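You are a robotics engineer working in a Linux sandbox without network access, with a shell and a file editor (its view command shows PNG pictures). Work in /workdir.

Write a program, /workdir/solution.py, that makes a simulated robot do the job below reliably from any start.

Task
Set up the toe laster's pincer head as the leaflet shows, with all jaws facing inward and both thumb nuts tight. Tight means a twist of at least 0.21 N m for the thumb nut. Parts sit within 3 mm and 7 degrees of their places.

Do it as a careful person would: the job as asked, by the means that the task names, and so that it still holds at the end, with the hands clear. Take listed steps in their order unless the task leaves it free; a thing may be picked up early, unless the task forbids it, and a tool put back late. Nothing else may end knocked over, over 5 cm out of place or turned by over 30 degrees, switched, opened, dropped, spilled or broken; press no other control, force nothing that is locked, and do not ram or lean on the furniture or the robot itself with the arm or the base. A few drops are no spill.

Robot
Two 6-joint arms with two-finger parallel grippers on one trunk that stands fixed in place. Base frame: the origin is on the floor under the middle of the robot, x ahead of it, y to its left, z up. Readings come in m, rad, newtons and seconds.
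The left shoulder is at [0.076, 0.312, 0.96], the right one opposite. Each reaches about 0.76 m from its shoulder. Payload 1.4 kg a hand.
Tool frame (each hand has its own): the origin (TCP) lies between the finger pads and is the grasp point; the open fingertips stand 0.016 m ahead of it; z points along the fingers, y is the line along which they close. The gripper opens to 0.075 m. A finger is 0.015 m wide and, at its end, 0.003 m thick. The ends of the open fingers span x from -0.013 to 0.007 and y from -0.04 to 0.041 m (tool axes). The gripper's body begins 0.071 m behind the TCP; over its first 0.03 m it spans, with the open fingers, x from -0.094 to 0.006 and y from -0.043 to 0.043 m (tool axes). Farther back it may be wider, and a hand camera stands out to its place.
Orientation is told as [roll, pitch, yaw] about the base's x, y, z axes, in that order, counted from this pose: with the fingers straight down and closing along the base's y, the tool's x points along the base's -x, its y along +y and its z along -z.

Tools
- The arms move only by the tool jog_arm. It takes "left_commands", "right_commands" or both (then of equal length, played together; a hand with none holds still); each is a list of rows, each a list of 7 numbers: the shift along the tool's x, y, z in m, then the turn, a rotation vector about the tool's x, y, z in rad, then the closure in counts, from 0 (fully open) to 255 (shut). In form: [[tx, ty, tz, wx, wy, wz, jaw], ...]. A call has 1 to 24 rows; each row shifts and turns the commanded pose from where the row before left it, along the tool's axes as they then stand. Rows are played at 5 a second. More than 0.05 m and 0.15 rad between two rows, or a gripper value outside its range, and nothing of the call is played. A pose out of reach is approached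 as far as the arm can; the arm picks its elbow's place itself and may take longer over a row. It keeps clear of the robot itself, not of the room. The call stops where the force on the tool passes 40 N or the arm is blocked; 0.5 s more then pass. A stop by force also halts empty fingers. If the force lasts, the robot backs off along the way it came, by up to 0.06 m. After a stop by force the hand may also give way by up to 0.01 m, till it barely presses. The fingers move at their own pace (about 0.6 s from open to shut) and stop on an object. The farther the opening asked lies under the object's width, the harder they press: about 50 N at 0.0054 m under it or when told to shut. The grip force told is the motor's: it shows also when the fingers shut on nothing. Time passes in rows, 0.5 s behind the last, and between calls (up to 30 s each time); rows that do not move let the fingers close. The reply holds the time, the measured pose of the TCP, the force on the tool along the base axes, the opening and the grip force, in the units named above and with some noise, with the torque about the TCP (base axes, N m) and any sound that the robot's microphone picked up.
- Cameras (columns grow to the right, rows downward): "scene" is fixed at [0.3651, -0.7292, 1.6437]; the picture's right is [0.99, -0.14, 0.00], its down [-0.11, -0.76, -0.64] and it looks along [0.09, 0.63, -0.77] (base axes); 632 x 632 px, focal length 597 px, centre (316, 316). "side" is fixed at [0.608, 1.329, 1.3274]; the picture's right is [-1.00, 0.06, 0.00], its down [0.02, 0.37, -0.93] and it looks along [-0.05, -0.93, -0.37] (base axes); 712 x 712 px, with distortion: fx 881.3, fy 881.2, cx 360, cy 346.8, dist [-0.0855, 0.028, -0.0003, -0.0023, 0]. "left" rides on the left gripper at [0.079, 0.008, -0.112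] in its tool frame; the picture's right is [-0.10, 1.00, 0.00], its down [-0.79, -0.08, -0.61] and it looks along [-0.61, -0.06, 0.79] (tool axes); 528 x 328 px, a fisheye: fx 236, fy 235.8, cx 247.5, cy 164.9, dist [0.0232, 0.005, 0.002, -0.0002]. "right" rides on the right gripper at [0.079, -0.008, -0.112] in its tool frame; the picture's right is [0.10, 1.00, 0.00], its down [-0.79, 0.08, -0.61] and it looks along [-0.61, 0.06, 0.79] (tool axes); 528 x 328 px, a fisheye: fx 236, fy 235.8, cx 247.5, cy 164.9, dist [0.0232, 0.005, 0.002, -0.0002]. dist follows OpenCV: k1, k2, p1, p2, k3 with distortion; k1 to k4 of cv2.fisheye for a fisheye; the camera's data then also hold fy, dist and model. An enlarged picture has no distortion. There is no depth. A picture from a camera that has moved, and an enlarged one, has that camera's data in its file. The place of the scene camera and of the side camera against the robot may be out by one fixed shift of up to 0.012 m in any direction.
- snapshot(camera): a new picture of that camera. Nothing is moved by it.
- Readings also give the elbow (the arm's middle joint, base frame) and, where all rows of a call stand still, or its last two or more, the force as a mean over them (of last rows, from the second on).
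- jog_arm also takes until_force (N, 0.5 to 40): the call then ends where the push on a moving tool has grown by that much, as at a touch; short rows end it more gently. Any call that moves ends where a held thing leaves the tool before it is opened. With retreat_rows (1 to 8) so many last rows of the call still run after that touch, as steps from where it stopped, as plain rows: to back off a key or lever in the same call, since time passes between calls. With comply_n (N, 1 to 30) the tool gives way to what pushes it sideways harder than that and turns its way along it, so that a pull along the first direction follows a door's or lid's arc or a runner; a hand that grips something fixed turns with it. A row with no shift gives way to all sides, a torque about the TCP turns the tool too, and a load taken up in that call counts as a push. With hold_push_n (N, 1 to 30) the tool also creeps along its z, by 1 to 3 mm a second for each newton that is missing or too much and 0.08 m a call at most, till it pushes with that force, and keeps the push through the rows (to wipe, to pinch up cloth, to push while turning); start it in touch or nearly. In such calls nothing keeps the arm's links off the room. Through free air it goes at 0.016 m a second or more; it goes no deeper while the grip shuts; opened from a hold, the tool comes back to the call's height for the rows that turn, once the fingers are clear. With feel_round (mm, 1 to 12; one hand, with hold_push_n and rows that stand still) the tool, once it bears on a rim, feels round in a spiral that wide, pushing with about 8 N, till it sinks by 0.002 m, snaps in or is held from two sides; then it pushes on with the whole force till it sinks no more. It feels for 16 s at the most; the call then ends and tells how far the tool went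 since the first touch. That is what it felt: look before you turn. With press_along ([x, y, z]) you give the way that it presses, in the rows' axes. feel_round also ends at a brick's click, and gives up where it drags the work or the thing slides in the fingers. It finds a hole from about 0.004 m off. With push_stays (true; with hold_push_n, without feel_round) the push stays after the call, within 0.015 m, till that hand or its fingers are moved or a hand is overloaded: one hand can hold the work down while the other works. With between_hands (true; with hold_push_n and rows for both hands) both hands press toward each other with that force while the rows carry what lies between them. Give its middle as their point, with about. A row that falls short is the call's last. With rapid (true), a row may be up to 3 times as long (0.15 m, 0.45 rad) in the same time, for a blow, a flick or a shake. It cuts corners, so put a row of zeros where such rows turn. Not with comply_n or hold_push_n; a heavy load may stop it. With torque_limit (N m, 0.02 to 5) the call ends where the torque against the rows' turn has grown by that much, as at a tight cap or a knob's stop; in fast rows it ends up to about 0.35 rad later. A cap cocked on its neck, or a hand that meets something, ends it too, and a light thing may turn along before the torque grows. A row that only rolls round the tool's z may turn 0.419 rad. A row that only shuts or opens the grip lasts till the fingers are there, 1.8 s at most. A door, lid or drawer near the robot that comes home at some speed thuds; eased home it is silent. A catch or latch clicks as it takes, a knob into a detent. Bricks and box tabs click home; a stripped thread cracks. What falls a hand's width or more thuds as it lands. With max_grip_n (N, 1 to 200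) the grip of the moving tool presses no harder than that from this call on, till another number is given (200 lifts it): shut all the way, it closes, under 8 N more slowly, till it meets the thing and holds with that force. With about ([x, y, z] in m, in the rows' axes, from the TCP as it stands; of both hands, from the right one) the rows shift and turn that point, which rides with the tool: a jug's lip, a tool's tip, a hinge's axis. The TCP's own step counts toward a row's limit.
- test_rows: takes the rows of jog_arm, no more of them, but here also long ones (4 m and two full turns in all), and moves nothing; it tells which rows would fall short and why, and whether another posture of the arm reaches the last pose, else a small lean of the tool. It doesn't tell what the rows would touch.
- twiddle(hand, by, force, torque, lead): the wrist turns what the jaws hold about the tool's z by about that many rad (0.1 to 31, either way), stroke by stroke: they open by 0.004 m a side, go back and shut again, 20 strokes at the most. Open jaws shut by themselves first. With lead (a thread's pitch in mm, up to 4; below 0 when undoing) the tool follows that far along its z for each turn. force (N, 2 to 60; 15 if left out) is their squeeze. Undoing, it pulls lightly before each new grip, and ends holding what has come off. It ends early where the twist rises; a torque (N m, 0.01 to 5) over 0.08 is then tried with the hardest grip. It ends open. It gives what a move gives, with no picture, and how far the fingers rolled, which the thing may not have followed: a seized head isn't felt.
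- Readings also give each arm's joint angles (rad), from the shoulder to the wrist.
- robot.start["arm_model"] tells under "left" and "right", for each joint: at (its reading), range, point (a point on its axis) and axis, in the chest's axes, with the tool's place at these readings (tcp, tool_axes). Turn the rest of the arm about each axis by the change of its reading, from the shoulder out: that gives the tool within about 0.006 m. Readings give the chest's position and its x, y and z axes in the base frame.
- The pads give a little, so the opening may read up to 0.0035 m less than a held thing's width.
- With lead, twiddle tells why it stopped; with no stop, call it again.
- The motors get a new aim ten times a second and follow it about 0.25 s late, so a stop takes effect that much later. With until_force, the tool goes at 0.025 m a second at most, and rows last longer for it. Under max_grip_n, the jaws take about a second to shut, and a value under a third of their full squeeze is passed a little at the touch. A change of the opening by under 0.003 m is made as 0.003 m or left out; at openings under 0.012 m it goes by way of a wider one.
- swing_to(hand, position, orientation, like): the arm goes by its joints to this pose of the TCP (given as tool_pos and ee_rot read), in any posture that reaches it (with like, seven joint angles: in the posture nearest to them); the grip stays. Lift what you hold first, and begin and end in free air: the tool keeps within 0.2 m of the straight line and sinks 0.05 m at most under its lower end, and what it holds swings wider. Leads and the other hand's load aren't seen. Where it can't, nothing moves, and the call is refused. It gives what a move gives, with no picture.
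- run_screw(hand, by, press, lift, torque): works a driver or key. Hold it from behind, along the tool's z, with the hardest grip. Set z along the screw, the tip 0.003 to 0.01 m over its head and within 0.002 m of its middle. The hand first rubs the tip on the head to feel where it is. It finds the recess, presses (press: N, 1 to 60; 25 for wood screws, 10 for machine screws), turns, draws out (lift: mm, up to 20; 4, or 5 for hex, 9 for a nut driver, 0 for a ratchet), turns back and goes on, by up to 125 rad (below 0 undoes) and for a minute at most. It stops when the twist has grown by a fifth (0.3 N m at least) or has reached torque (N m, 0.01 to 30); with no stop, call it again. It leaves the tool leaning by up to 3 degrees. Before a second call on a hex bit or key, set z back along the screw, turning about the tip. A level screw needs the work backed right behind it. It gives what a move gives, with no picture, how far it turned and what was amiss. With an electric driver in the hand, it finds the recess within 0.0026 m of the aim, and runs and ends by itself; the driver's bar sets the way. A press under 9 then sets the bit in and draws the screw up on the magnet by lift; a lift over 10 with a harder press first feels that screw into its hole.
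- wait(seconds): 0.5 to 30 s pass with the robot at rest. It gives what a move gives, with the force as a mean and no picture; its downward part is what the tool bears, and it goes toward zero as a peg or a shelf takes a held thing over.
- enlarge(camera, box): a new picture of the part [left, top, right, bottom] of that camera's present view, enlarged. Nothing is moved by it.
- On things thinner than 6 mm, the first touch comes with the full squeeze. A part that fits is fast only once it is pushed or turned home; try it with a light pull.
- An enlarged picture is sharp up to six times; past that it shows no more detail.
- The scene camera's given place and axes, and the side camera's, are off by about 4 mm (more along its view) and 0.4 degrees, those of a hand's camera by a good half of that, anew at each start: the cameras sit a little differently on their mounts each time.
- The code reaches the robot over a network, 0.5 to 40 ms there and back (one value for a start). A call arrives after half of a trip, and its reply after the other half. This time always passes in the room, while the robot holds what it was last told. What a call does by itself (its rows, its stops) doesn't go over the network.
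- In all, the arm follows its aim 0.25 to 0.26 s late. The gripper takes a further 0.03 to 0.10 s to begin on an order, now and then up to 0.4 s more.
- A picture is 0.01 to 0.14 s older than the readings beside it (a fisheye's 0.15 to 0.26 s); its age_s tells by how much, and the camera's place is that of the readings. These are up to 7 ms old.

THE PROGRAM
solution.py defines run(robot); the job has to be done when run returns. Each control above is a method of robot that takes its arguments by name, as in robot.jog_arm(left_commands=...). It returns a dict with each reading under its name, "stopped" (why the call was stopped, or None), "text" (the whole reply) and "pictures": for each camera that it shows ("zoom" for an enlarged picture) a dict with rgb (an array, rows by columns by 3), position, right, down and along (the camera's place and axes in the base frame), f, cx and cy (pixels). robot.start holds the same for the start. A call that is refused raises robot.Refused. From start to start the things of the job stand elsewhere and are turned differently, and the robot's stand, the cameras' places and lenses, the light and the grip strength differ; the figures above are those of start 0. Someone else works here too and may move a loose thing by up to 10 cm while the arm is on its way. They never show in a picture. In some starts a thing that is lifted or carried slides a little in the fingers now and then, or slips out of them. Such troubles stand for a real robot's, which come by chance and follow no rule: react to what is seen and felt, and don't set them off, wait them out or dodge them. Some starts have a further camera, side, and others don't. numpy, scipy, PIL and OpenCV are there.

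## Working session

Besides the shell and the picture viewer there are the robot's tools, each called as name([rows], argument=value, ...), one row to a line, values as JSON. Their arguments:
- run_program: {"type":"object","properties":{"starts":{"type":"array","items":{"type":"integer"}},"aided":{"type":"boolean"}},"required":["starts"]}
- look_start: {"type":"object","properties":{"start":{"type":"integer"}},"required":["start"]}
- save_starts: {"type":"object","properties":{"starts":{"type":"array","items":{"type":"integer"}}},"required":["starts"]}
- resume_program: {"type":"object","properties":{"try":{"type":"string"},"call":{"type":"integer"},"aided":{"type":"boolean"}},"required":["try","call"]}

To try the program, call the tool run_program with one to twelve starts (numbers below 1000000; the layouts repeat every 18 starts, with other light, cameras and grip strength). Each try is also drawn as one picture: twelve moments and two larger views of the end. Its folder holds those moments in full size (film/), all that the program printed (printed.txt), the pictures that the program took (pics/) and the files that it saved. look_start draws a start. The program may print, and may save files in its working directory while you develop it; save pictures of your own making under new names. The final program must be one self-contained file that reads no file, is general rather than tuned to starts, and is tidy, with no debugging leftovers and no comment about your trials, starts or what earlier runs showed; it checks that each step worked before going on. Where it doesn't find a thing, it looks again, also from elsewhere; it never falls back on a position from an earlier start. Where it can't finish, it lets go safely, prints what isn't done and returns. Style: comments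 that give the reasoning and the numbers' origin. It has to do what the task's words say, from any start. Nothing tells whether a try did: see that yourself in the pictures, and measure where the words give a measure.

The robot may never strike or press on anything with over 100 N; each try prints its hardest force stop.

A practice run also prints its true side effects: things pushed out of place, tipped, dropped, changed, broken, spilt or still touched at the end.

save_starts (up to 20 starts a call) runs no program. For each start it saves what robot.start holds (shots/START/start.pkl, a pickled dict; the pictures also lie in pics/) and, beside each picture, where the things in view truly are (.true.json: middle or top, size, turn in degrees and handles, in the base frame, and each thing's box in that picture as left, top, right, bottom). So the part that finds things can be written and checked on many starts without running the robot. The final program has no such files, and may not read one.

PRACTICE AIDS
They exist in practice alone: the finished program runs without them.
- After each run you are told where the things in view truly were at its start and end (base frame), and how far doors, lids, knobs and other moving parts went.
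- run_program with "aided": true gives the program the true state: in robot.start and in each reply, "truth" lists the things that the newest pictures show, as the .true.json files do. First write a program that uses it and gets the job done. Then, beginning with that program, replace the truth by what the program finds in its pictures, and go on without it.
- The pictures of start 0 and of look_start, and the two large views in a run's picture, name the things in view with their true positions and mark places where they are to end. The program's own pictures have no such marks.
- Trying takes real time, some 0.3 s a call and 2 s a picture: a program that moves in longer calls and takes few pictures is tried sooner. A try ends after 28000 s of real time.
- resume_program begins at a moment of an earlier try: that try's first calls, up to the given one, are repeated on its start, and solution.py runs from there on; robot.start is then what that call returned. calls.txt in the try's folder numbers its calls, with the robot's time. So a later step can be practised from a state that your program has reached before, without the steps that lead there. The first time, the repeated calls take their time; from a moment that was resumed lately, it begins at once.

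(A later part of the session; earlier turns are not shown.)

run_program(starts=[36,38,39,40,42,43,45,46,47,49,52,53], aided=true)

```text
start 36: the program ran to its end; ended at 9 s after 36 calls; force stops 0; side effects: none; picture: runs/025_start36/film.png
truly, at the start (base frame, m): toe pincer middle [0.388, -0.402, 0.777], turned 126.0 degrees; corner pincer middle [0.544, 0.252, 0.777], turned 136.0 degrees; corner pincer middle [0.473, -0.481, 0.777], turned -93.0 degrees; side pincer middle [0.423, 0.332, 0.783], turned -99.0 degrees; side pincer middle [0.458, -0.225, 0.783], turned -94.0 degrees; side pincer middle [0.408, 0.241, 0.783], turned -99.0 degrees; side pincer middle [0.401, 0.196, 0.783], turned -99.0 degrees; insole pad middle [0.422, 0.058, 0.75], turned -10.0 degrees; last guide middle [0.41, -0.112, 0.759], turned -101.0 degrees; wiper plate middle [0.674, 0.415, 0.745], turned 38.0 degrees; wiper plate middle [0.651, -0.369, 0.745], turned 51.0 degrees; thumb nut middle [0.598, 0.1, 0.748], turned -54.0 degrees; thumb nut middle [0.624, -0.226, 0.748], turned -2.0 degrees; pincer holder middle [0.459, -0.28, 0.75], turned -94.0 degrees; pincer holder middle [0.417, 0.263, 0.75], turned -99.0 degrees
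truly, at the end (base frame, m): toe pincer middle [0.388, -0.402, 0.777], turned 126.0 degrees; corner pincer middle [0.544, 0.252, 0.777], turned 136.0 degrees; corner pincer middle [0.473, -0.481, 0.777], turned -93.0 degrees; side pincer middle [0.423, 0.332, 0.783], turned -99.0 degrees; side pincer middle [0.458, -0.225, 0.783], turned -94.0 degrees; side pincer middle [0.408, 0.241, 0.783], turned -99.0 degrees; side pincer middle [0.401, 0.196, 0.783], turned -99.0 degrees; insole pad middle [0.422, 0.058, 0.75], turned -10.0 degrees; last guide middle [0.41, -0.112, 0.759], turned -101.0 degrees; wiper plate middle [0.674, 0.415, 0.745], turned 38.0 degrees; wiper plate middle [0.651, -0.369, 0.745], turned 51.0 degrees; thumb nut middle [0.598, 0.1, 0.748], turned -54.0 degrees; thumb nut middle [0.624, -0.226, 0.748], turned -2.0 degrees

start 38: the program ran to its end; ended at 9 s after 36 calls; force stops 0; side effects: none; picture: runs/025_start38/film.png
truly, at the start (base frame, m): toe pincer middle [0.569, -0.534, 0.777], turned 112.0 degrees; corner pincer middle [0.602, 0.08, 0.777], turned -134.0 degrees; corner pincer middle [0.29, -0.235, 0.777], turned 66.0 degrees; side pincer middle [0.352, 0.215, 0.783], turned -101.0 degrees; side pincer middle [0.379, -0.336, 0.783], turned -97.0 degrees; side pincer middle [0.334, 0.125, 0.783], turned -101.0 degrees; side pincer middle [0.325, 0.08, 0.783], turned -101.0 degrees; insole pad middle [0.45, 0.099, 0.75], turned -155.0 degrees; last guide middle [0.475, -0.29, 0.759], turned -4.0 degrees; wiper plate middle [0.513, 0.276, 0.745], turned -86.0 degrees; wiper plate middle [0.524, -0.418, 0.745], turned 89.0 degrees; thumb nut middle [0.669, 0.101, 0.748], turned 101.0 degrees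; thumb nut middle [0.331, -0.118, 0.748], turned -131.0 degrees; pincer holder middle [0.376, -0.391, 0.75], turned -97.0 degrees; pincer holder middle [0.343, 0.147, 0.75], turned -101.0 degrees
truly, at the end (base frame, m): toe pincer middle [0.569, -0.534, 0.777], turned 112.0 degrees; corner pincer middle [0.602, 0.08, 0.777], turned -134.0 degrees; corner pincer middle [0.29, -0.235, 0.777], turned 66.0 degrees; side pincer middle [0.352, 0.215, 0.783], turned -101.0 degrees; side pincer middle [0.379, -0.336, 0.783], turned -97.0 degrees; side pincer middle [0.334, 0.125, 0.783], turned -101.0 degrees; side pincer middle [0.325, 0.08, 0.783], turned -101.0 degrees; insole pad middle [0.45, 0.099, 0.75], turned -155.0 degrees; last guide middle [0.475, -0.29, 0.759], turned -4.0 degrees; wiper plate middle [0.513, 0.276, 0.745], turned -86.0 degrees; wiper plate middle [0.524, -0.418, 0.745], turned 89.0 degrees; thumb nut middle [0.669, 0.101, 0.748], turned 101.0 degrees; thumb nut middle [0.331, -0.118, 0.748], turned -131.0 degrees; pincer holder middle [0.376, -0.391, 0.75], turned -97.0 degrees

start 39: the program ran to its end; ended at 10 s after 36 calls; force stops 0; side effects: none; picture: runs/025_start39/film.png
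truly, at the start (base frame, m): toe pincer middle [0.317, -0.395, 0.777], turned 139.0 degrees; corner pincer middle [0.289, 0.331, 0.777], turned -159.0 degrees; corner pincer middle [0.45, -0.272, 0.777], turned 61.0 degrees; side pincer middle [0.258, 0.139, 0.783], turned -113.0 degrees; side pincer middle [0.204, -0.329, 0.783], turned -76.0 degrees; side pincer middle [0.222, 0.054, 0.783], turned -113.0 degrees; side pincer middle [0.204, 0.012, 0.783], turned -113.0 degrees; insole pad middle [0.383, 0.091, 0.75], turned -168.0 degrees; last guide middle [0.322, -0.452, 0.759], turned -179.0 degrees; wiper plate middle [0.476, 0.255, 0.745], turned 84.0 degrees; wiper plate middle [0.512, -0.444, 0.745], turned 98.0 degrees; thumb nut middle [0.554, 0.08, 0.748], turned 169.0 degrees; thumb nut middle [0.507, -0.334, 0.748], turned 67.0 degrees; pincer holder middle [0.235, 0.073, 0.75], turned -113.0 degrees; pincer holder middle [0.221, -0.381, 0.75], turned -76.0 degrees; leaflet middle [0.705, -0.133, 0.873], turned -89.0 degrees
truly, at the end (base frame, m): toe pincer middle [0.317, -0.395, 0.777], turned 139.0 degrees; corner pincer middle [0.289, 0.331, 0.777], turned -159.0 degrees; corner pincer middle [0.45, -0.272, 0.777], turned 61.0 degrees; side pincer middle [0.258, 0.139, 0.783], turned -113.0 degrees; side pincer middle [0.204, -0.329, 0.783], turned -76.0 degrees; side pincer middle [0.222, 0.054, 0.783], turned -113.0 degrees; side pincer middle [0.204, 0.012, 0.783], turned -113.0 degrees; insole pad middle [0.383, 0.091, 0.75], turned -168.0 degrees; last guide middle [0.322, -0.452, 0.759], turned -179.0 degrees; wiper plate middle [0.476, 0.255, 0.745], turned 84.0 degrees; wiper plate middle [0.512, -0.444, 0.745], turned 98.0 degrees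; thumb nut middle [0.554, 0.08, 0.748], turned 169.0 degrees; thumb nut middle [0.507, -0.334, 0.748], turned 67.0 degrees; pincer holder middle [0.221, -0.381, 0.75], turned -76.0 degrees

start 40: the program ran to its end; ended at 9 s after 36 calls; force stops 0; side effects: none; picture: runs/025_start40/film.png
truly, at the start (base frame, m): toe pincer middle [0.243, -0.545, 0.777], turned 136.0 degrees; corner pincer middle [0.264, 0.114, 0.777], turned -132.0 degrees; corner pincer middle [0.213, -0.148, 0.777], turned 88.0 degrees; side pincer middle [0.336, 0.26, 0.783], turned -90.0 degrees; side pincer middle [0.256, -0.339, 0.783], turned -81.0 degrees; side pincer middle [0.337, 0.168, 0.783], turned -90.0 degrees; side pincer middle [0.337, 0.122, 0.783], turned -90.0 degrees; insole pad middle [0.418, 0.012, 0.75], turned 116.0 degrees; last guide middle [0.527, -0.331, 0.759], turned 103.0 degrees; wiper plate middle [0.583, 0.152, 0.745], turned -135.0 degrees; wiper plate middle [0.465, -0.502, 0.745], turned 79.0 degrees; thumb nut middle [0.57, -0.146, 0.748], turned 10.0 degrees; thumb nut middle [0.191, -0.48, 0.748], turned 0.0 degrees; pincer holder middle [0.269, -0.393, 0.75], turned -81.0 degrees; pincer holder middle [0.341, 0.191, 0.75], turned -90.0 degrees
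truly, at the end (base frame, m): toe pincer middle [0.243, -0.545, 0.777], turned 136.0 degrees; corner pincer middle [0.264, 0.114, 0.777], turned -132.0 degrees; corner pincer middle [0.213, -0.148, 0.777], turned 88.0 degrees; side pincer middle [0.336, 0.26, 0.783], turned -90.0 degrees; side pincer middle [0.256, -0.339, 0.783], turned -81.0 degrees; side pincer middle [0.337, 0.168, 0.783], turned -90.0 degrees; side pincer middle [0.337, 0.122, 0.783], turned -90.0 degrees; insole pad middle [0.418, 0.012, 0.75], turned 116.0 degrees; last guide middle [0.527, -0.331, 0.759], turned 103.0 degrees; wiper plate middle [0.583, 0.152, 0.745], turned -135.0 degrees; wiper plate middle [0.465, -0.502, 0.745], turned 79.0 degrees; thumb nut middle [0.57, -0.146, 0.748], turned 10.0 degrees; thumb nut middle [0.191, -0.48, 0.748], turned 0.0 degrees; pincer holder middle [0.269, -0.393, 0.75], turned -81.0 degrees

start 42: the program ran to its end; ended at 10 s after 36 calls; force stops 0; side effects: none; picture: runs/025_start42/film.png
truly, at the start (base frame, m): toe pincer middle [0.431, -0.367, 0.777], turned -175.0 degrees; corner pincer middle [0.62, 0.032, 0.777], turned -117.0 degrees; corner pincer middle [0.521, -0.361, 0.777], turned -93.0 degrees; side pincer middle [0.342, 0.239, 0.783], turned -75.0 degrees; side pincer middle [0.33, -0.369, 0.783], turned -93.0 degrees; side pincer middle [0.365, 0.15, 0.783], turned -75.0 degrees; side pincer middle [0.377, 0.106, 0.783], turned -75.0 degrees; insole pad middle [0.469, 0.011, 0.75], turned 88.0 degrees; last guide middle [0.429, -0.617, 0.759], turned -88.0 degrees; wiper plate middle [0.6, 0.178, 0.745], turned -173.0 degrees; wiper plate middle [0.522, -0.498, 0.745], turned 88.0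 degrees; thumb nut middle [0.687, -0.097, 0.748], turned -123.0 degrees; thumb nut middle [0.341, -0.141, 0.748], turned -38.0 degrees; pincer holder middle [0.364, 0.174, 0.75], turned -75.0 degrees; pincer holder middle [0.332, -0.425, 0.75], turned -93.0 degrees
truly, at the end (base frame, m): toe pincer middle [0.431, -0.367, 0.777], turned -175.0 degrees; corner pincer middle [0.62, 0.032, 0.777], turned -117.0 degrees; corner pincer middle [0.521, -0.361, 0.777], turned -93.0 degrees; side pincer middle [0.342, 0.239, 0.783], turned -75.0 degrees; side pincer middle [0.33, -0.369, 0.783], turned -93.0 degrees; side pincer middle [0.365, 0.15, 0.783], turned -75.0 degrees; side pincer middle [0.377, 0.106, 0.783], turned -75.0 degrees; insole pad middle [0.469, 0.011, 0.75], turned 88.0 degrees; last guide middle [0.429, -0.617, 0.759], turned -88.0 degrees; wiper plate middle [0.6, 0.178, 0.745], turned -173.0 degrees; wiper plate middle [0.522, -0.498, 0.745], turned 88.0 degrees; thumb nut middle [0.687, -0.097, 0.748], turned -123.0 degrees; thumb nut middle [0.341, -0.141, 0.748], turned -38.0 degrees; pincer holder middle [0.332, -0.425, 0.75], turned -93.0 degrees

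start 43: the program ran to its end; ended at 9 s after 36 calls; force stops 0; side effects: none; picture: runs/025_start43/film.png
truly, at the start (base frame, m): toe pincer middle [0.604, -0.353, 0.777], turned 80.0 degrees; corner pincer middle [0.477, 0.107, 0.777], turned -45.0 degrees; corner pincer middle [0.299, -0.454, 0.76], turned 166.0 degrees; side pincer middle [0.306, 0.201, 0.783], turned -92.0 degrees; side pincer middle [0.288, -0.298, 0.783], turned -74.0 degrees; side pincer middle [0.303, 0.109, 0.783], turned -92.0 degrees; side pincer middle [0.301, 0.063, 0.783], turned -92.0 degrees; insole pad middle [0.584, 0.1, 0.75], turned -2.0 degrees; last guide middle [0.636, -0.211, 0.759], turned 67.0 degrees; wiper plate middle [0.383, 0.399, 0.745], turned 100.0 degrees; wiper plate middle [0.542, -0.443, 0.745], turned 84.0 degrees; thumb nut middle [0.283, -0.075, 0.748], turned -60.0 degrees; thumb nut middle [0.628, -0.116, 0.748], turned -86.0 degrees; pincer holder middle [0.308, 0.132, 0.75], turned -92.0 degrees; pincer holder middle [0.307, -0.35, 0.75], turned -74.0 degrees
truly, at the end (base frame, m): toe pincer middle [0.604, -0.353, 0.777], turned 80.0 degrees; corner pincer middle [0.477, 0.107, 0.777], turned -45.0 degrees; corner pincer middle [0.299, -0.454, 0.76], turned 166.0 degrees; side pincer middle [0.306, 0.201, 0.783], turned -92.0 degrees; side pincer middle [0.288, -0.298, 0.783], turned -74.0 degrees; side pincer middle [0.303, 0.109, 0.783], turned -92.0 degrees; side pincer middle [0.301, 0.063, 0.783], turned -92.0 degrees; insole pad middle [0.584, 0.1, 0.75], turned -2.0 degrees; last guide middle [0.636, -0.211, 0.759], turned 67.0 degrees; wiper plate middle [0.383, 0.399, 0.745], turned 100.0 degrees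; wiper plate middle [0.542, -0.443, 0.745], turned 84.0 degrees; thumb nut middle [0.283, -0.075, 0.748], turned -60.0 degrees; thumb nut middle [0.628, -0.116, 0.748], turned -86.0 degrees; pincer holder middle [0.307, -0.35, 0.75], turned -74.0 degrees

start 45: the program ran to its end; ended at 9 s after 36 calls; force stops 0; side effects: none; picture: runs/025_start45/film.png
truly, at the start (base frame, m): toe pincer middle [0.326, -0.299, 0.777], turned 164.0 degrees; corner pincer middle [0.241, 0.298, 0.777], turned -45.0 degrees; corner pincer middle [0.187, -0.43, 0.777], turned 130.0 degrees; side pincer middle [0.274, 0.238, 0.783], turned -96.0 degrees; side pincer middle [0.248, -0.31, 0.783], turned -88.0 degrees; side pincer middle [0.265, 0.146, 0.783], turned -96.0 degrees; side pincer middle [0.26, 0.101, 0.783], turned -96.0 degrees; insole pad middle [0.428, 0.099, 0.75], turned 60.0 degrees; last guide middle [0.642, -0.273, 0.759], turned -61.0 degrees; wiper plate middle [0.424, 0.215, 0.745], turned -91.0 degrees; wiper plate middle [0.488, -0.454, 0.745], turned 117.0 degrees; thumb nut middle [0.53, 0.325, 0.748], turned 25.0 degrees; thumb nut middle [0.492, -0.319, 0.748], turned 87.0 degrees; pincer holder middle [0.255, -0.365, 0.75], turned -88.0 degrees; pincer holder middle [0.272, 0.169, 0.75], turned -96.0 degrees
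truly, at the end (base frame, m): toe pincer middle [0.326, -0.299, 0.777], turned 164.0 degrees; corner pincer middle [0.241, 0.298, 0.777], turned -45.0 degrees; corner pincer middle [0.187, -0.43, 0.777], turned 130.0 degrees; side pincer middle [0.274, 0.238, 0.783], turned -96.0 degrees; side pincer middle [0.248, -0.31, 0.783], turned -88.0 degrees; side pincer middle [0.265, 0.146, 0.783], turned -96.0 degrees; side pincer middle [0.26, 0.101, 0.783], turned -96.0 degrees; insole pad middle [0.428, 0.099, 0.75], turned 60.0 degrees; last guide middle [0.642, -0.273, 0.759], turned -61.0 degrees; wiper plate middle [0.424, 0.215, 0.745], turned -91.0 degrees; wiper plate middle [0.488, -0.454, 0.745], turned 117.0 degrees; thumb nut middle [0.53, 0.325, 0.748], turned 25.0 degrees; thumb nut middle [0.492, -0.319, 0.748], turned 87.0 degrees; pincer holder middle [0.255, -0.365, 0.75], turned -88.0 degrees

start 46: the program ran to its end; ended at 10 s after 36 calls; force stops 0; side effects: none; picture: runs/025_start46/film.png
truly, at the start (base frame, m): toe pincer middle [0.462, -0.257, 0.777], turned 64.0 degrees; corner pincer middle [0.543, 0.193, 0.777], turned 179.0 degrees; corner pincer middle [0.486, -0.323, 0.777], turned -55.0 degrees; side pincer middle [0.381, 0.279, 0.783], turned -99.0 degrees; side pincer middle [0.36, -0.359, 0.783], turned -66.0 degrees; side pincer middle [0.367, 0.188, 0.783], turned -99.0 degrees; side pincer middle [0.36, 0.143, 0.783], turned -99.0 degrees; insole pad middle [0.665, 0.064, 0.75], turned -171.0 degrees; last guide middle [0.375, -0.112, 0.759], turned 144.0 degrees; wiper plate middle [0.695, 0.287, 0.745], turned 100.0 degrees; wiper plate middle [0.563, -0.434, 0.745], turned 86.0 degrees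; thumb nut middle [0.69, -0.161, 0.748], turned -18.0 degrees; thumb nut middle [0.606, -0.283, 0.748], turned 35.0 degrees; pincer holder middle [0.375, 0.21, 0.75], turned -99.0 degrees; pincer holder middle [0.386, -0.407, 0.75], turned -66.0 degrees
truly, at the end (base frame, m): toe pincer middle [0.462, -0.257, 0.777], turned 64.0 degrees; corner pincer middle [0.543, 0.193, 0.777], turned 179.0 degrees; corner pincer middle [0.486, -0.323, 0.777], turned -55.0 degrees; side pincer middle [0.381, 0.279, 0.783], turned -99.0 degrees; side pincer middle [0.36, -0.359, 0.783], turned -66.0 degrees; side pincer middle [0.367, 0.188, 0.783], turned -99.0 degrees; side pincer middle [0.36, 0.143, 0.783], turned -99.0 degrees; insole pad middle [0.665, 0.064, 0.75], turned -171.0 degrees; last guide middle [0.375, -0.112, 0.759], turned 144.0 degrees; wiper plate middle [0.695, 0.287, 0.745], turned 100.0 degrees; wiper plate middle [0.563, -0.434, 0.745], turned 86.0 degrees; thumb nut middle [0.69, -0.161, 0.748], turned -18.0 degrees; thumb nut middle [0.606, -0.283, 0.748], turned 35.0 degrees; pincer holder middle [0.386, -0.407, 0.75], turned -66.0 degrees

start 47: the program ran to its end; ended at 10 s after 36 calls; force stops 0; side effects: none; picture: runs/025_start47/film.png
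truly, at the start (base frame, m): toe pincer middle [0.238, -0.145, 0.777], turned -144.0 degrees; corner pincer middle [0.184, 0.035, 0.777], turned 43.0 degrees; corner pincer middle [0.323, -0.497, 0.777], turned 37.0 degrees; side pincer middle [0.212, 0.261, 0.783], turned -83.0 degrees; side pincer middle [0.243, -0.266, 0.783], turned -82.0 degrees; side pincer middle [0.223, 0.169, 0.783], turned -83.0 degrees; side pincer middle [0.229, 0.124, 0.783], turned -83.0 degrees; insole pad middle [0.4, 0.387, 0.75], turned 156.0 degrees; last guide middle [0.449, -0.217, 0.759], turned -118.0 degrees; wiper plate middle [0.385, 0.163, 0.745], turned 107.0 degrees; wiper plate middle [0.42, -0.377, 0.745], turned 90.0 degrees; thumb nut middle [0.568, -0.093, 0.748], turned 70.0 degrees; thumb nut middle [0.568, -0.201, 0.748], turned 132.0 degrees; pincer holder middle [0.225, 0.193, 0.75], turned -83.0 degrees; pincer holder middle [0.254, -0.32, 0.75], turned -82.0 degrees
truly, at the end (base frame, m): toe pincer middle [0.238, -0.145, 0.777], turned -144.0 degrees; corner pincer middle [0.184, 0.035, 0.777], turned 43.0 degrees; corner pincer middle [0.323, -0.497, 0.777], turned 37.0 degrees; side pincer middle [0.212, 0.261, 0.783], turned -83.0 degrees; side pincer middle [0.243, -0.266, 0.783], turned -82.0 degrees; side pincer middle [0.223, 0.169, 0.783], turned -83.0 degrees; side pincer middle [0.229, 0.124, 0.783], turned -83.0 degrees; insole pad middle [0.4, 0.387, 0.75], turned 156.0 degrees; last guide middle [0.449, -0.217, 0.759], turned -118.0 degrees; wiper plate middle [0.385, 0.163, 0.745], turned 107.0 degrees; wiper plate middle [0.42, -0.377, 0.745], turned 90.0 degrees; thumb nut middle [0.568, -0.093, 0.748], turned 70.0 degrees; thumb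 nut middle [0.568, -0.201, 0.748], turned 132.0 degrees; pincer holder middle [0.254, -0.32, 0.75], turned -82.0 degrees; pincer holder middle [0.225, 0.193, 0.75], turned -83.0 degrees

start 49: the program ran to its end; ended at 10 s after 36 calls; force stops 0; side effects: none; picture: runs/025_start49/film.png
truly, at the start (base frame, m): toe pincer middle [0.598, -0.357, 0.749], turned 158.0 degrees; corner pincer middle [0.241, 0.312, 0.777], turned 106.0 degrees; corner pincer middle [0.217, -0.132, 0.777], turned 172.0 degrees; side pincer middle [0.258, 0.205, 0.783], turned -110.0 degrees; side pincer middle [0.272, -0.279, 0.783], turned -76.0 degrees; side pincer middle [0.225, 0.119, 0.783], turned -110.0 degrees; side pincer middle [0.209, 0.076, 0.783], turned -110.0 degrees; insole pad middle [0.422, 0.131, 0.75], turned -67.0 degrees; last guide middle [0.539, -0.208, 0.759], turned 25.0 degrees; wiper plate middle [0.538, 0.289, 0.745], turned 50.0 degrees; wiper plate middle [0.507, -0.39, 0.745], turned 119.0 degrees; thumb nut middle [0.245, -0.053, 0.748], turned -55.0 degrees; thumb nut middle [0.417, -0.209, 0.748], turned 11.0 degrees; pincer holder middle [0.238, 0.139, 0.75], turned -110.0 degrees; pincer holder middle [0.29, -0.331, 0.75], turned -76.0 degrees
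truly, at the end (base frame, m): toe pincer middle [0.598, -0.357, 0.749], turned 158.0 degrees; corner pincer middle [0.241, 0.312, 0.777], turned 106.0 degrees; corner pincer middle [0.217, -0.132, 0.777], turned 172.0 degrees; side pincer middle [0.258, 0.205, 0.783], turned -110.0 degrees; side pincer middle [0.272, -0.279, 0.783], turned -76.0 degrees; side pincer middle [0.225, 0.119, 0.783], turned -110.0 degrees; side pincer middle [0.209, 0.076, 0.783], turned -110.0 degrees; insole pad middle [0.422, 0.131, 0.75], turned -67.0 degrees; last guide middle [0.539, -0.208, 0.759], turned 25.0 degrees; wiper plate middle [0.538, 0.289, 0.745], turned 50.0 degrees; wiper plate middle [0.507, -0.39, 0.745], turned 119.0 degrees; thumb nut middle [0.245, -0.053, 0.748], turned -55.0 degrees; thumb nut middle [0.417, -0.209, 0.748], turned 11.0 degrees; pincer holder middle [0.29, -0.331, 0.75], turned -76.0 degrees

start 52: the program ran to its end; ended at 9 s after 36 calls; force stops 0; side effects: none; picture: runs/025_start52/film.png
truly, at the start (base frame, m): toe pincer middle [0.527, -0.199, 0.777], turned 164.0 degrees; corner pincer middle [0.329, 0.417, 0.777], turned -21.0 degrees; corner pincer middle [0.287, -0.084, 0.777], turned 36.0 degrees; side pincer middle [0.347, 0.292, 0.783], turned -58.0 degrees; side pincer middle [0.344, -0.204, 0.783], turned -75.0 degrees; side pincer middle [0.395, 0.214, 0.783], turned -58.0 degrees; side pincer middle [0.419, 0.175, 0.783], turned -58.0 degrees; insole pad middle [0.447, 0.404, 0.75], turned 19.0 degrees; last guide middle [0.607, -0.249, 0.759], turned -51.0 degrees; wiper plate middle [0.586, 0.428, 0.745], turned 169.0 degrees; wiper plate middle [0.56, -0.37, 0.745], turned 86.0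 degrees; thumb nut middle [0.508, 0.168, 0.748], turned 50.0 degrees; thumb nut middle [0.718, -0.16, 0.748], turned 107.0 degrees; pincer holder middle [0.387, 0.236, 0.75], turned -58.0 degrees; pincer holder middle [0.363, -0.256, 0.75], turned -75.0 degrees
truly, at the end (base frame, m): toe pincer middle [0.527, -0.199, 0.777], turned 164.0 degrees; corner pincer middle [0.329, 0.417, 0.777], turned -21.0 degrees; corner pincer middle [0.287, -0.084, 0.777], turned 36.0 degrees; side pincer middle [0.347, 0.292, 0.783], turned -58.0 degrees; side pincer middle [0.344, -0.204, 0.783], turned -75.0 degrees; side pincer middle [0.395, 0.214, 0.783], turned -58.0 degrees; side pincer middle [0.419, 0.175, 0.783], turned -58.0 degrees; insole pad middle [0.447, 0.404, 0.75], turned 19.0 degrees; last guide middle [0.607, -0.249, 0.759], turned -51.0 degrees; wiper plate middle [0.586, 0.428, 0.745], turned 169.0 degrees; wiper plate middle [0.56, -0.37, 0.745], turned 86.0 degrees; thumb nut middle [0.508, 0.168, 0.748], turned 50.0 degrees; thumb nut middle [0.718, -0.16, 0.748], turned 107.0 degrees; pincer holder middle [0.363, -0.256, 0.75], turned -75.0 degrees; pincer holder middle [0.387, 0.236, 0.75], turned -58.0 degrees

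start 53: the program ran to its end; ended at 9 s after 36 calls; force stops 0; side effects: none; picture: runs/025_start53/film.png
truly, at the start (base frame, m): toe pincer middle [0.573, -0.624, 0.777], turned 15.0 degrees; corner pincer middle [0.469, 0.071, 0.777], turned 141.0 degrees; corner pincer middle [0.29, -0.318, 0.777], turned 45.0 degrees; side pincer middle [0.341, 0.186, 0.783], turned -75.0 degrees; side pincer middle [0.373, -0.437, 0.783], turned -94.0 degrees; side pincer middle [0.365, 0.098, 0.783], turned -75.0 degrees; side pincer middle [0.376, 0.053, 0.783], turned -75.0 degrees; insole pad middle [0.328, -0.131, 0.75], turned 164.0 degrees; last guide middle [0.604, -0.421, 0.759], turned 18.0 degrees; wiper plate middle [0.625, 0.155, 0.745], turned -62.0 degrees; wiper plate middle [0.52, -0.527, 0.745], turned 90.0 degrees; thumb nut middle [0.498, 0.003, 0.748], turned 48.0 degrees; thumb nut middle [0.584, -0.364, 0.748], turned 94.0 degrees; pincer holder middle [0.373, -0.492, 0.75], turned -94.0 degrees; pincer holder middle [0.363, 0.121, 0.75], turned -75.0 degrees
truly, at the end (base frame, m): toe pincer middle [0.573, -0.624, 0.777], turned 15.0 degrees; corner pincer middle [0.469, 0.071, 0.777], turned 141.0 degrees; corner pincer middle [0.29, -0.318, 0.777], turned 45.0 degrees; side pincer middle [0.341, 0.186, 0.783], turned -75.0 degrees; side pincer middle [0.373, -0.437, 0.783], turned -94.0 degrees; side pincer middle [0.365, 0.098, 0.783], turned -75.0 degrees; side pincer middle [0.376, 0.053, 0.783], turned -75.0 degrees; insole pad middle [0.328, -0.131, 0.75], turned 164.0 degrees; last guide middle [0.604, -0.421, 0.759], turned 18.0 degrees; wiper plate middle [0.625, 0.155, 0.745], turned -62.0 degrees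; wiper plate middle [0.52, -0.527, 0.745], turned 90.0 degrees; thumb nut middle [0.498, 0.003, 0.748], turned 48.0 degrees; thumb nut middle [0.584, -0.364, 0.748], turned 94.0 degrees; pincer holder middle [0.373, -0.492, 0.75], turned -94.0 degrees
```

```bash
cd /workdir; wc -l src/*; cat src/a_geom.py src/b_models.py
```

```text
  263 src/a_geom.py
  101 src/b_models.py
  200 src/c_vision.py
  358 src/d_arm.py
  124 src/e_kit.py
  189 src/f_plan.py
  128 src/g_world.py
  175 src/h_job.py
 1538 total
"""Sets up the toe laster's pincer head in the leaflet's order.

Every part is known by its shape. The cameras find it by laying that shape over their pictures; the
head, which is bolted down, doubles as the gauge that shows how far the arms' readings are out. A
planner picks the arm and the grip, with a stop on the bench where no one grip serves both ends.
"""
import numpy as np
import cv2
from numpy.lib.stride_tricks import sliding_window_view
from scipy.spatial import ConvexHull
from scipy.spatial.transform import Rotation

MM = 0.001
DEG = np.pi / 180
EX, EY, EZ = np.eye(3)
BENCH = 0.74    # height of the bench top over the floor


# ================================================================ frames

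def rot(vector):
    return Rotation.from_rotvec(vector).as_matrix()


def rot_z(a):
    c, s = np.cos(a), np.sin(a)
    return np.array([[c, -s, 0], [s, c, 0], [0, 0, 1]])


def frame(R=None, p=(0, 0, 0)):
    T = np.eye(4)
    if R is not None:
        T[:3, :3] = R
    T[:3, 3] = p
    return T


def level(x, y, z, turn=0.0):
    """A frame given in mm and degrees, turned about the vertical only."""
    return frame(rot_z(turn * DEG), np.array([x, y, z]) * MM)


def inv(T):
    return frame(T[:3, :3].T, -T[:3, :3].T @ T[:3, 3])


def apply(T, P):
    """Points P in the frame T; T may be a stack of frames."""
    if T.ndim == 2:
        return np.asarray(P) @ T[:3, :3].T + T[:3, 3]
    return P @ np.swapaxes(T[..., :3, :3], -1, -2) + T[..., None, :3, 3]


def shifted(T, d):
    T = T.copy()
    T[..., :3, 3] += d
    return T


def nudged(T, x, about=None):
    """T turned by x[3:] about a point (its origin if none) and shifted by x[:3], in the parent's axes."""
    about = T[:3, 3] if about is None else about
    R = rot(x[3:6])
    return frame(R, about + x[:3] - R @ about) @ T


def gap(A, B, point=(0, 0, 0)):
    """The nudge that takes B to A, told for a point that rides with them."""
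    return np.r_[apply(A, point) - apply(B, point), Rotation.from_matrix(A[:3, :3] @ B[:3, :3].T).as_rotvec()]


def norm(v):
    return np.linalg.norm(v, axis=-1)


def unit(v):
    return v / (norm(v)[..., None] + 1e-12)


def heading(T):
    return np.arctan2(T[1, 0] - T[0, 1], T[0, 0] + T[1, 1])


def swing_onto(a, b):
    """The least rotation that takes the direction a to b."""
    a, b = unit(np.asarray(a, float)), unit(np.asarray(b, float))
    axis = np.cross(a, b)
    if norm(axis) < 1e-6:
        axis = np.cross(a, EY if abs(a[1]) < 0.9 else EX) * 1e-6
    return rot(unit(axis) * np.arccos(np.clip(a @ b, -1, 1)))


# ================================================================ solids

def box_ring(w, d, at=(0, 0), turn=0.0, corner=0.0):
    """Outline of a w by d rectangle, with rounded corners if asked."""
    pts = []
    for k, (sx, sy) in enumerate([(1, 1), (-1, 1), (-1, -1), (1, -1)]):
        for a in (np.linspace(0, 1, 6) + k) * np.pi / 2 if corner else [0]:
            pts.append([sx * (w / 2 - corner) + corner * np.cos(a), sy * (d / 2 - corner) + corner * np.sin(a)])
    return np.array(pts) @ rot_z(turn * DEG)[:2, :2].T + at


def span(x0, x1, y0, y1):
    return box_ring(abs(x1 - x0), abs(y1 - y0), ((x0 + x1) / 2, (y0 + y1) / 2))


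def arc(a, b, start, end, n, at=(0, 0)):
    t = np.linspace(start, end, n)
    return np.c_[a * np.cos(t), b * np.sin(t)] + at


def circle(d, at=(0, 0), n=20):
    return arc(d / 2, d / 2, 0, 2 * np.pi, n + 1, at)[:-1]


def strung(A, B, step):
    """Evenly spaced points on the lines from A to B, and the line of each."""
    count = np.maximum(1, np.round(norm(B - A) / step).astype(int))
    line = np.repeat(np.arange(len(A)), count)
    part = (np.arange(len(line)) - np.repeat(np.cumsum(count) - count, count) + 0.5) / count[line]
    return A[line] + part[:, None] * (B - A)[line], line


class Prism:
    """An outline (mm) with holes, drawn out along z from z0 to z1 and then set in place by pose.

    taper: the upper end's outline, where it differs (convex outlines only). fillet: radius of
    rounded edges. hide: the edges that are not to be looked for ('b'ottom, 't'op, 's'ide).
    painted: it has the colour by which its thing is known."""

    def __init__(self, outline, z0, z1, painted=True, holes=(), pose=None, taper=None, fillet=0.0, hide=''):
        def oriented(ring, sign):
            ring = np.asarray(ring, float) * MM
            area = np.sum(ring[:, 0] * np.roll(ring[:, 1], -1) - ring[:, 1] * np.roll(ring[:, 0], -1))
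            return ring if area * sign > 0 else ring[::-1]
        self.low = [oriented(outline, 1)] + [oriented(h, -1) for h in holes]
        self.high = self.low if taper is None else [oriented(taper, 1)]
        self.z0, self.z1, self.painted = z0 * MM, z1 * MM, painted
        self.pose = np.eye(4) if pose is None else pose
        self.back = inv(self.pose)
        self.fillet, self.hide = fillet * MM, hide
        self.a = np.vstack(self.low)
        self.b = np.vstack([np.roll(r, -1, 0) for r in self.low])
        ends = np.vstack([self.lifted(self.low[0], self.z0), self.lifted(self.high[0], self.z1)])
        self.lo, self.hi = ends.min(0), ends.max(0)
        self.corners = apply(self.pose, ends)
        self.convex = cv2.isContourConvex((self.low[0] / MM).astype(np.float32))
        self.planes = None if taper is None else np.unique(ConvexHull(ends).equations.round(7), axis=0)

    @staticmethod
    def lifted(ring, z):
        return np.c_[ring, np.full(len(ring), z)]

    def edges(self):
        """Rows of: both ends, the normals of the two faces that meet there, the fillet, painted."""
        rows = [np.zeros((0, 14))]
        for low, high in zip(self.low, self.high):
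            A, B = self.lifted(low, self.z0), self.lifted(high, self.z1)
            A2, B2 = np.roll(A, -1, 0), np.roll(B, -1, 0)
            wall = unit(np.cross(unit(A2 - A), B - A))
            up = np.tile(EZ, (len(A), 1))
            for tag, row in (('b', [A, A2, wall, -up]), ('t', [B, B2, wall, up]),
                             ('s', [A, B, wall, np.roll(wall, 1, 0)])):
                if tag not in self.hide:
                    rows.append(np.c_[apply(self.pose, row[0]), apply(self.pose, row[1]),
                                      row[2] @ self.pose[:3, :3].T, row[3] @ self.pose[:3, :3].T,
                                      np.full(len(A), 0 if tag == 'b' else self.fillet),
                                      np.full(len(A), self.painted)])
        return np.vstack(rows)

    def skin(self, step):
        """Points all over the surface, about `step` apart; holes count as filled."""
        pts = []
        for t in np.linspace(0, 1, int(np.ceil((self.z1 - self.z0) / step)) + 1):
            ring = self.lifted(self.low[0] + t * (self.high[0] - self.low[0]), self.z0 + t * (self.z1 - self.z0))
            pts += [strung(ring, np.roll(ring, -1, 0), step)[0]] + ([ring] if len(ring) < 8 else [])
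            if t in (0, 1):
                grid = np.mgrid[self.lo[0] + step / 2:self.hi[0]:step, self.lo[1] + step / 2:self.hi[1]:step]
                grid = grid.reshape(2, -1).T
                pts.append(self.lifted(grid[inside(grid, ring[:, :2], np.roll(ring[:, :2], -1, 0))], ring[0, 2]))
        return apply(self.pose, np.vstack(pts))

    def blocks(self, P, eye):
        """For each point: does this prism lie between it and the eye?"""
        P = apply(self.back, P)
        V = apply(self.back, eye) - P + 1e-12
        if self.planes is not None:
            rate = V @ self.planes[:, :3].T + 1e-15
            t = -(P @ self.planes[:, :3].T + self.planes[:, 3]) / rate
            return np.where(rate < 0, t, 0).max(1).clip(0) < np.where(rate > 0, t, 1).min(1).clip(None, 1)
        t0, t1 = (self.lo - P) / V, (self.hi - P) / V
        ta, tb = np.minimum(t0, t1).max(1).clip(0), np.maximum(t0, t1).min(1).clip(None, 1)
        hit = ta < tb
        k = np.flatnonzero(hit)
        if len(k):
            q0, q1 = P[k, :2] + ta[k, None] * V[k, :2], P[k, :2] + tb[k, None] * V[k, :2]
            d, e = q1 - q0, self.b - self.a
            wx, wy = self.a[:, 0] - q0[:, :1], self.a[:, 1] - q0[:, 1:]
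            det = d[:, :1] * e[:, 1] - d[:, 1:] * e[:, 0] + 1e-18
            t, u = (wx * e[:, 1] - wy * e[:, 0]) / det, (wx * d[:, 1:] - wy * d[:, :1]) / det
            hit[k] = ((t > 0) & (t < 1) & (u >= 0) & (u <= 1)).any(1) | inside((q0 + q1) / 2, self.a, self.b)
        return hit


def inside(Q, a, b):
    """Which of the points Q lie within the outline whose sides run from a to b."""
    x, y = Q[:, :1], Q[:, 1:2]
    crossed = (a[:, 1] > y) != (b[:, 1] > y)
    at = a[:, 0] + (y - a[:, 1]) * (b[:, 0] - a[:, 0]) / (b[:, 1] - a[:, 1] + 1e-15)
    return (crossed & (x < at)).sum(1) % 2 == 1


class Solid:
    """A union of prisms, with points strung along its edges every `step` mm. Broken edges show
    `bevel` mm inside the sharp ones."""

    def __init__(self, prisms, step=1.5, bevel=0.0):
        self.prisms, self.bevel = prisms, bevel * MM
        rows = np.vstack([p.edges() for p in prisms])
        self.P, line = strung(rows[:, :3], rows[:, 3:6], step * MM)
        rows = rows[line]
        self.along = unit(rows[:, 3:6] - rows[:, :3])
        self.n1, self.n2, self.fillet, self.painted = rows[:, 6:9], rows[:, 9:12], rows[:, 12], rows[:, 13] > 0
        # Faces that meet at under 25 degrees are a curved wall: they show an edge only in outline.
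        self.sharp = ((self.n1 * self.n2).sum(1) < np.cos(25 * DEG)) & (self.fillet == 0)
        self.corners = np.vstack([p.corners for p in prisms])
        self.middle = (self.corners.min(0) + self.corners.max(0)) / 2
        self.radius = norm(self.corners - self.middle).max()
        self.skins = {}

    def skin(self, step):
        if step not in self.skins:
            self.skins[step] = np.vstack([p.skin(step * MM) for p in self.prisms])
        return self.skins[step]

    def blocks(self, P, eye):
        hit = np.zeros(len(P), bool)
        ray = unit(P - eye)
        k = np.flatnonzero(norm(np.cross(ray, self.middle - eye)) < self.radius)
        for prism in self.prisms:
            if len(k):
                hit[k] = prism.blocks(P[k], eye)
                k = k[~hit[k]]
        return hit

    def seen_from(self, eye, every=1):
        """The edge points that show from there: indices, places, and the way out of the solid across
        the line of sight (zero for a crease that has the solid on both sides)."""
        k = np.arange(0, len(self.P), every)
        V = unit(eye - self.P[k])
        f1, f2 = (self.n1[k] * V).sum(1) > 0, (self.n2[k] * V).sum(1) > 0
        shows = (f1 != f2) | (f1 & f2 & self.sharp[k])
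        k, V, outline = k[shows], V[shows], (f1 != f2)[shows]
        both = self.n1[k] + self.n2[k]
        shows = ~self.blocks(self.P[k] + 0.25 * MM * unit(both) + 0.3 * MM * V, eye)
        k, V, outline, both = k[shows], V[shows], outline[shows], both[shows]
        # On a rounded edge the outline lies where the line of sight grazes the rounding.
        out = unit(np.cross(self.along[k], V))
        out *= np.sign((out * both).sum(1))[:, None]
        centre = both / (1 + (self.n1[k] * self.n2[k]).sum(1))[:, None].clip(0.2)
        P = self.P[k] + self.fillet[k, None] * (out - centre) - self.bevel * (both - unit(both))
        return k, P, out * outline[:, None]


# ================================================================ the kit
# All sizes are in mm and were measured on enlarged pictures of the parts, taken from all sides.
# The head's frame: origin under the middle of its base plate, x toward the toe.

SIDEWAYS = frame(np.array([EX, EZ, -EY]).T)     # for outlines drawn in the x-z plane
SOCKETS = [(68, 0, 0)] + [(x, s * y, s * turn) for x, y, turn in
                          [(50.1, 37.8, 47.2), (11.4, 57.3, 77.2), (-31.3, 58.1, 100.5)] for s in (1, -1)]


def peg(outline, tip, z0, z1, chamfer, hide=''):
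    return [Prism(outline, z0, z1 - chamfer, False, hide=hide),
            Prism(outline, z1 - chamfer, z1, False, taper=tip, hide='bs')]


def head_solid():
    outer, inner = np.arccos(-40 / 98), np.arccos(-40 / 63)
    horseshoe = np.vstack([arc(98, 78, -outer, outer, 41, (-12, 0)), arc(63, 43, inner, -inner, 41, (-12, 0))])
    prisms = [Prism(box_ring(250, 270, corner=15), 0, 12, fillet=1, hide='b'),
              Prism(horseshoe, 12, 30, False, [box_ring(18.6, 16.6, (x, y), a) for x, y, a in SOCKETS], hide='bs')]
    for x, top in ((-4, 50), (-95, 40)):
        prisms += [Prism(circle(25, (x, 0)), 12, top, False, hide='b')]
        prisms += peg(box_ring(12, 12, (x, 0)), box_ring(8.8, 8.8, (x, 0)), top, top + 13, 2.8)
    for s in (1, -1):
        prisms += [Prism(circle(16, (98.8, 62 * s)), 12, 88, False, hide='b'),
                   Prism(span(-56, 30, 99 * s, 125 * s), 12, 88, fillet=3, hide='b')]
        for x, top in ((-38, 107), (14, 101)):
            prisms += peg(circle(8.2, (x, 112 * s)), circle(5.2, (x, 112 * s)), 88, top, 1.5, 'bt')
        prisms += [Prism(circle(9.4, (x, 120 * s), 12), 12, 15, False, hide='bs') for x in (110, -110)]
    return Solid(prisms, 2)


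def pincer_solid(width):
    """Origin under the foot of the steel shank, jaws toward x."""
    front = [(9, 48), (17.9, 67.4), (15.6, 71.4), (8, 66.8), (1.2, 48)]
    rear = [(-1.2, 48), (6.4, 67.1), (14, 71.9), (12.2, 73.9), (-2.9, 66), (-9, 48)]
    return Solid([Prism(box_ring(14.8, 12.8), 0, 2.8, False, taper=box_ring(18, 16), hide='ts'),
                  Prism(box_ring(18, 16), 2.8, 30, False), Prism(box_ring(17.6, 15.6), 30, 48, hide='bt')]
                 + [Prism(jaw, -width / 2, width / 2, pose=SIDEWAYS) for jaw in (front, rear)], 1, 0.1)


def pad_solid():
    """Origin at the mouth of its square socket, the round tip toward x."""
    outline = np.vstack([arc(40, 24, -np.pi / 2, np.pi / 2, 17), [(-32, 23), (-32, -23)]])
    return Solid([Prism(outline, 0, 14, holes=[box_ring(12.6, 12.6)], hide='t'), Prism(outline, 14, 20, hide='b')])


def guide_solid():
    """Origin at the mouth of its square socket; the hollow opens toward x."""
    ring, half = box_ring(28, 54, corner=3), np.arccos(3.45 / 24.2)
    top = np.vstack([[(14, 25.5), (11, 27)], ring[6:18], [(11, -27), (14, -25.5)],
                     arc(24.2, 24.2, np.pi + half, np.pi - half, 17, (17.45, 0))])
    return Solid([Prism(ring, 0, 19, holes=[box_ring(12.6, 12.6)], hide='t'), Prism(ring, 19, 20, hide='bt'), Prism(top, 20, 38, hide='b'),
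                  Prism(span(13.9, 14, -22, 22), 19, 20, hide='bs')])


def plate_solid():
    """Origin under the stud's hole, x toward the pin's hole. Turned over, it fits the right side."""
    hollow = arc(98.8, 80, np.arcsin(12.5 / 80), np.arccos(-43.7 / 98.8), 25, (26, -112))
    outline = np.vstack([[(-17.7, 16), (88.3, 16), (154.2, -36.7), (154.2, -99.5)], hollow])
    return Solid([Prism(outline, 0, 10, holes=[circle(8.6), circle(8.6, (52, 0))], hide='s')], 2.5, 0.3)


def nut_solid():
    """The knob has twelve sides, near enough to a circle; its collar goes below."""
    return Solid([Prism(circle(29.6, n=28), 5.4, 16, holes=[circle(8.8)]), Prism(circle(17.2), 0, 5.4, hide='t')], 1, 0.3)


def holder_solid(places):
    return Solid([Prism(box_ring(60, 190, corner=5), 0, 20, holes=[box_ring(18.6, 16.6, (0, y)) for y in places])], 2.5)


def leaflet_solid():
    """The leaning board with its foot, as one wedge; origin under the middle of its lower edge."""
    return Solid([Prism([(0, 0), (193, 0), (153, 265)], -210, 210, pose=SIDEWAYS)], 6)


# ================================================================ the hand
# Tool frame; read off pictures of the gripper taken square-on against a millimetre grid.

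# Sections through one finger: z, its -x edge, its +x edge, its thickness.
FINGER = [(16, -6.5, 6.5, 3), (0, -18, 6.5, 5.5), (-20, -34, 6.5, 10), (-37, -53, 6.5, 17), (-48, -71, 7, 21),
          (-57, -96, 7, 24), (-73, -96, 7, 24)]


def finger_solid(s):
    """The finger on the side s of y, as it lies when the hand is shut."""
    return Solid([Prism(span(a1, b1, 0, s * t1), z1, z0, taper=span(a0, b0, 0, s * t0), hide='bt' if z0 < 16 else 'b')
                  for (z0, a0, b0, t0), (z1, a1, b1, t1) in zip(FINGER, FINGER[1:])], 0.6)


FINGERS = {s: finger_solid(s) for s in (1, -1)}
PALM = Solid([Prism(span(-96, 7, -42, 42), -93, -57), Prism(circle(59, (-44, 0), 12), -200, -93)])
HAND_CAMERA = Solid([Prism(span(72, 103, -20, 20), -139, -108), Prism(span(-15, 72, -13, 13), -131, -120)])
# The wrist motor stands out forward from the link that carries the roll joint.
WRIST = Solid([Prism(span(30, 100, -34, 34), -34, 45), Prism(span(-35, 35, -38, 38), 0, 105)])
FOREARM = Solid([Prism([(-45, -40), (45, -40), (280, 20), (280, 100), (20, 100)], -45, 45, pose=SIDEWAYS)])
UPPER_ARM = Solid([Prism(span(-50, 50, -55, 55), -45, 305)])
# Base frame: the plate that carries both arms, and their two feet.
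TRUNK = Solid([Prism(span(-83, 166, -420, 420), 790, 860)] + [Prism(circle(120, (60, y)), 860, 1000) for y in (300, -300)])
```

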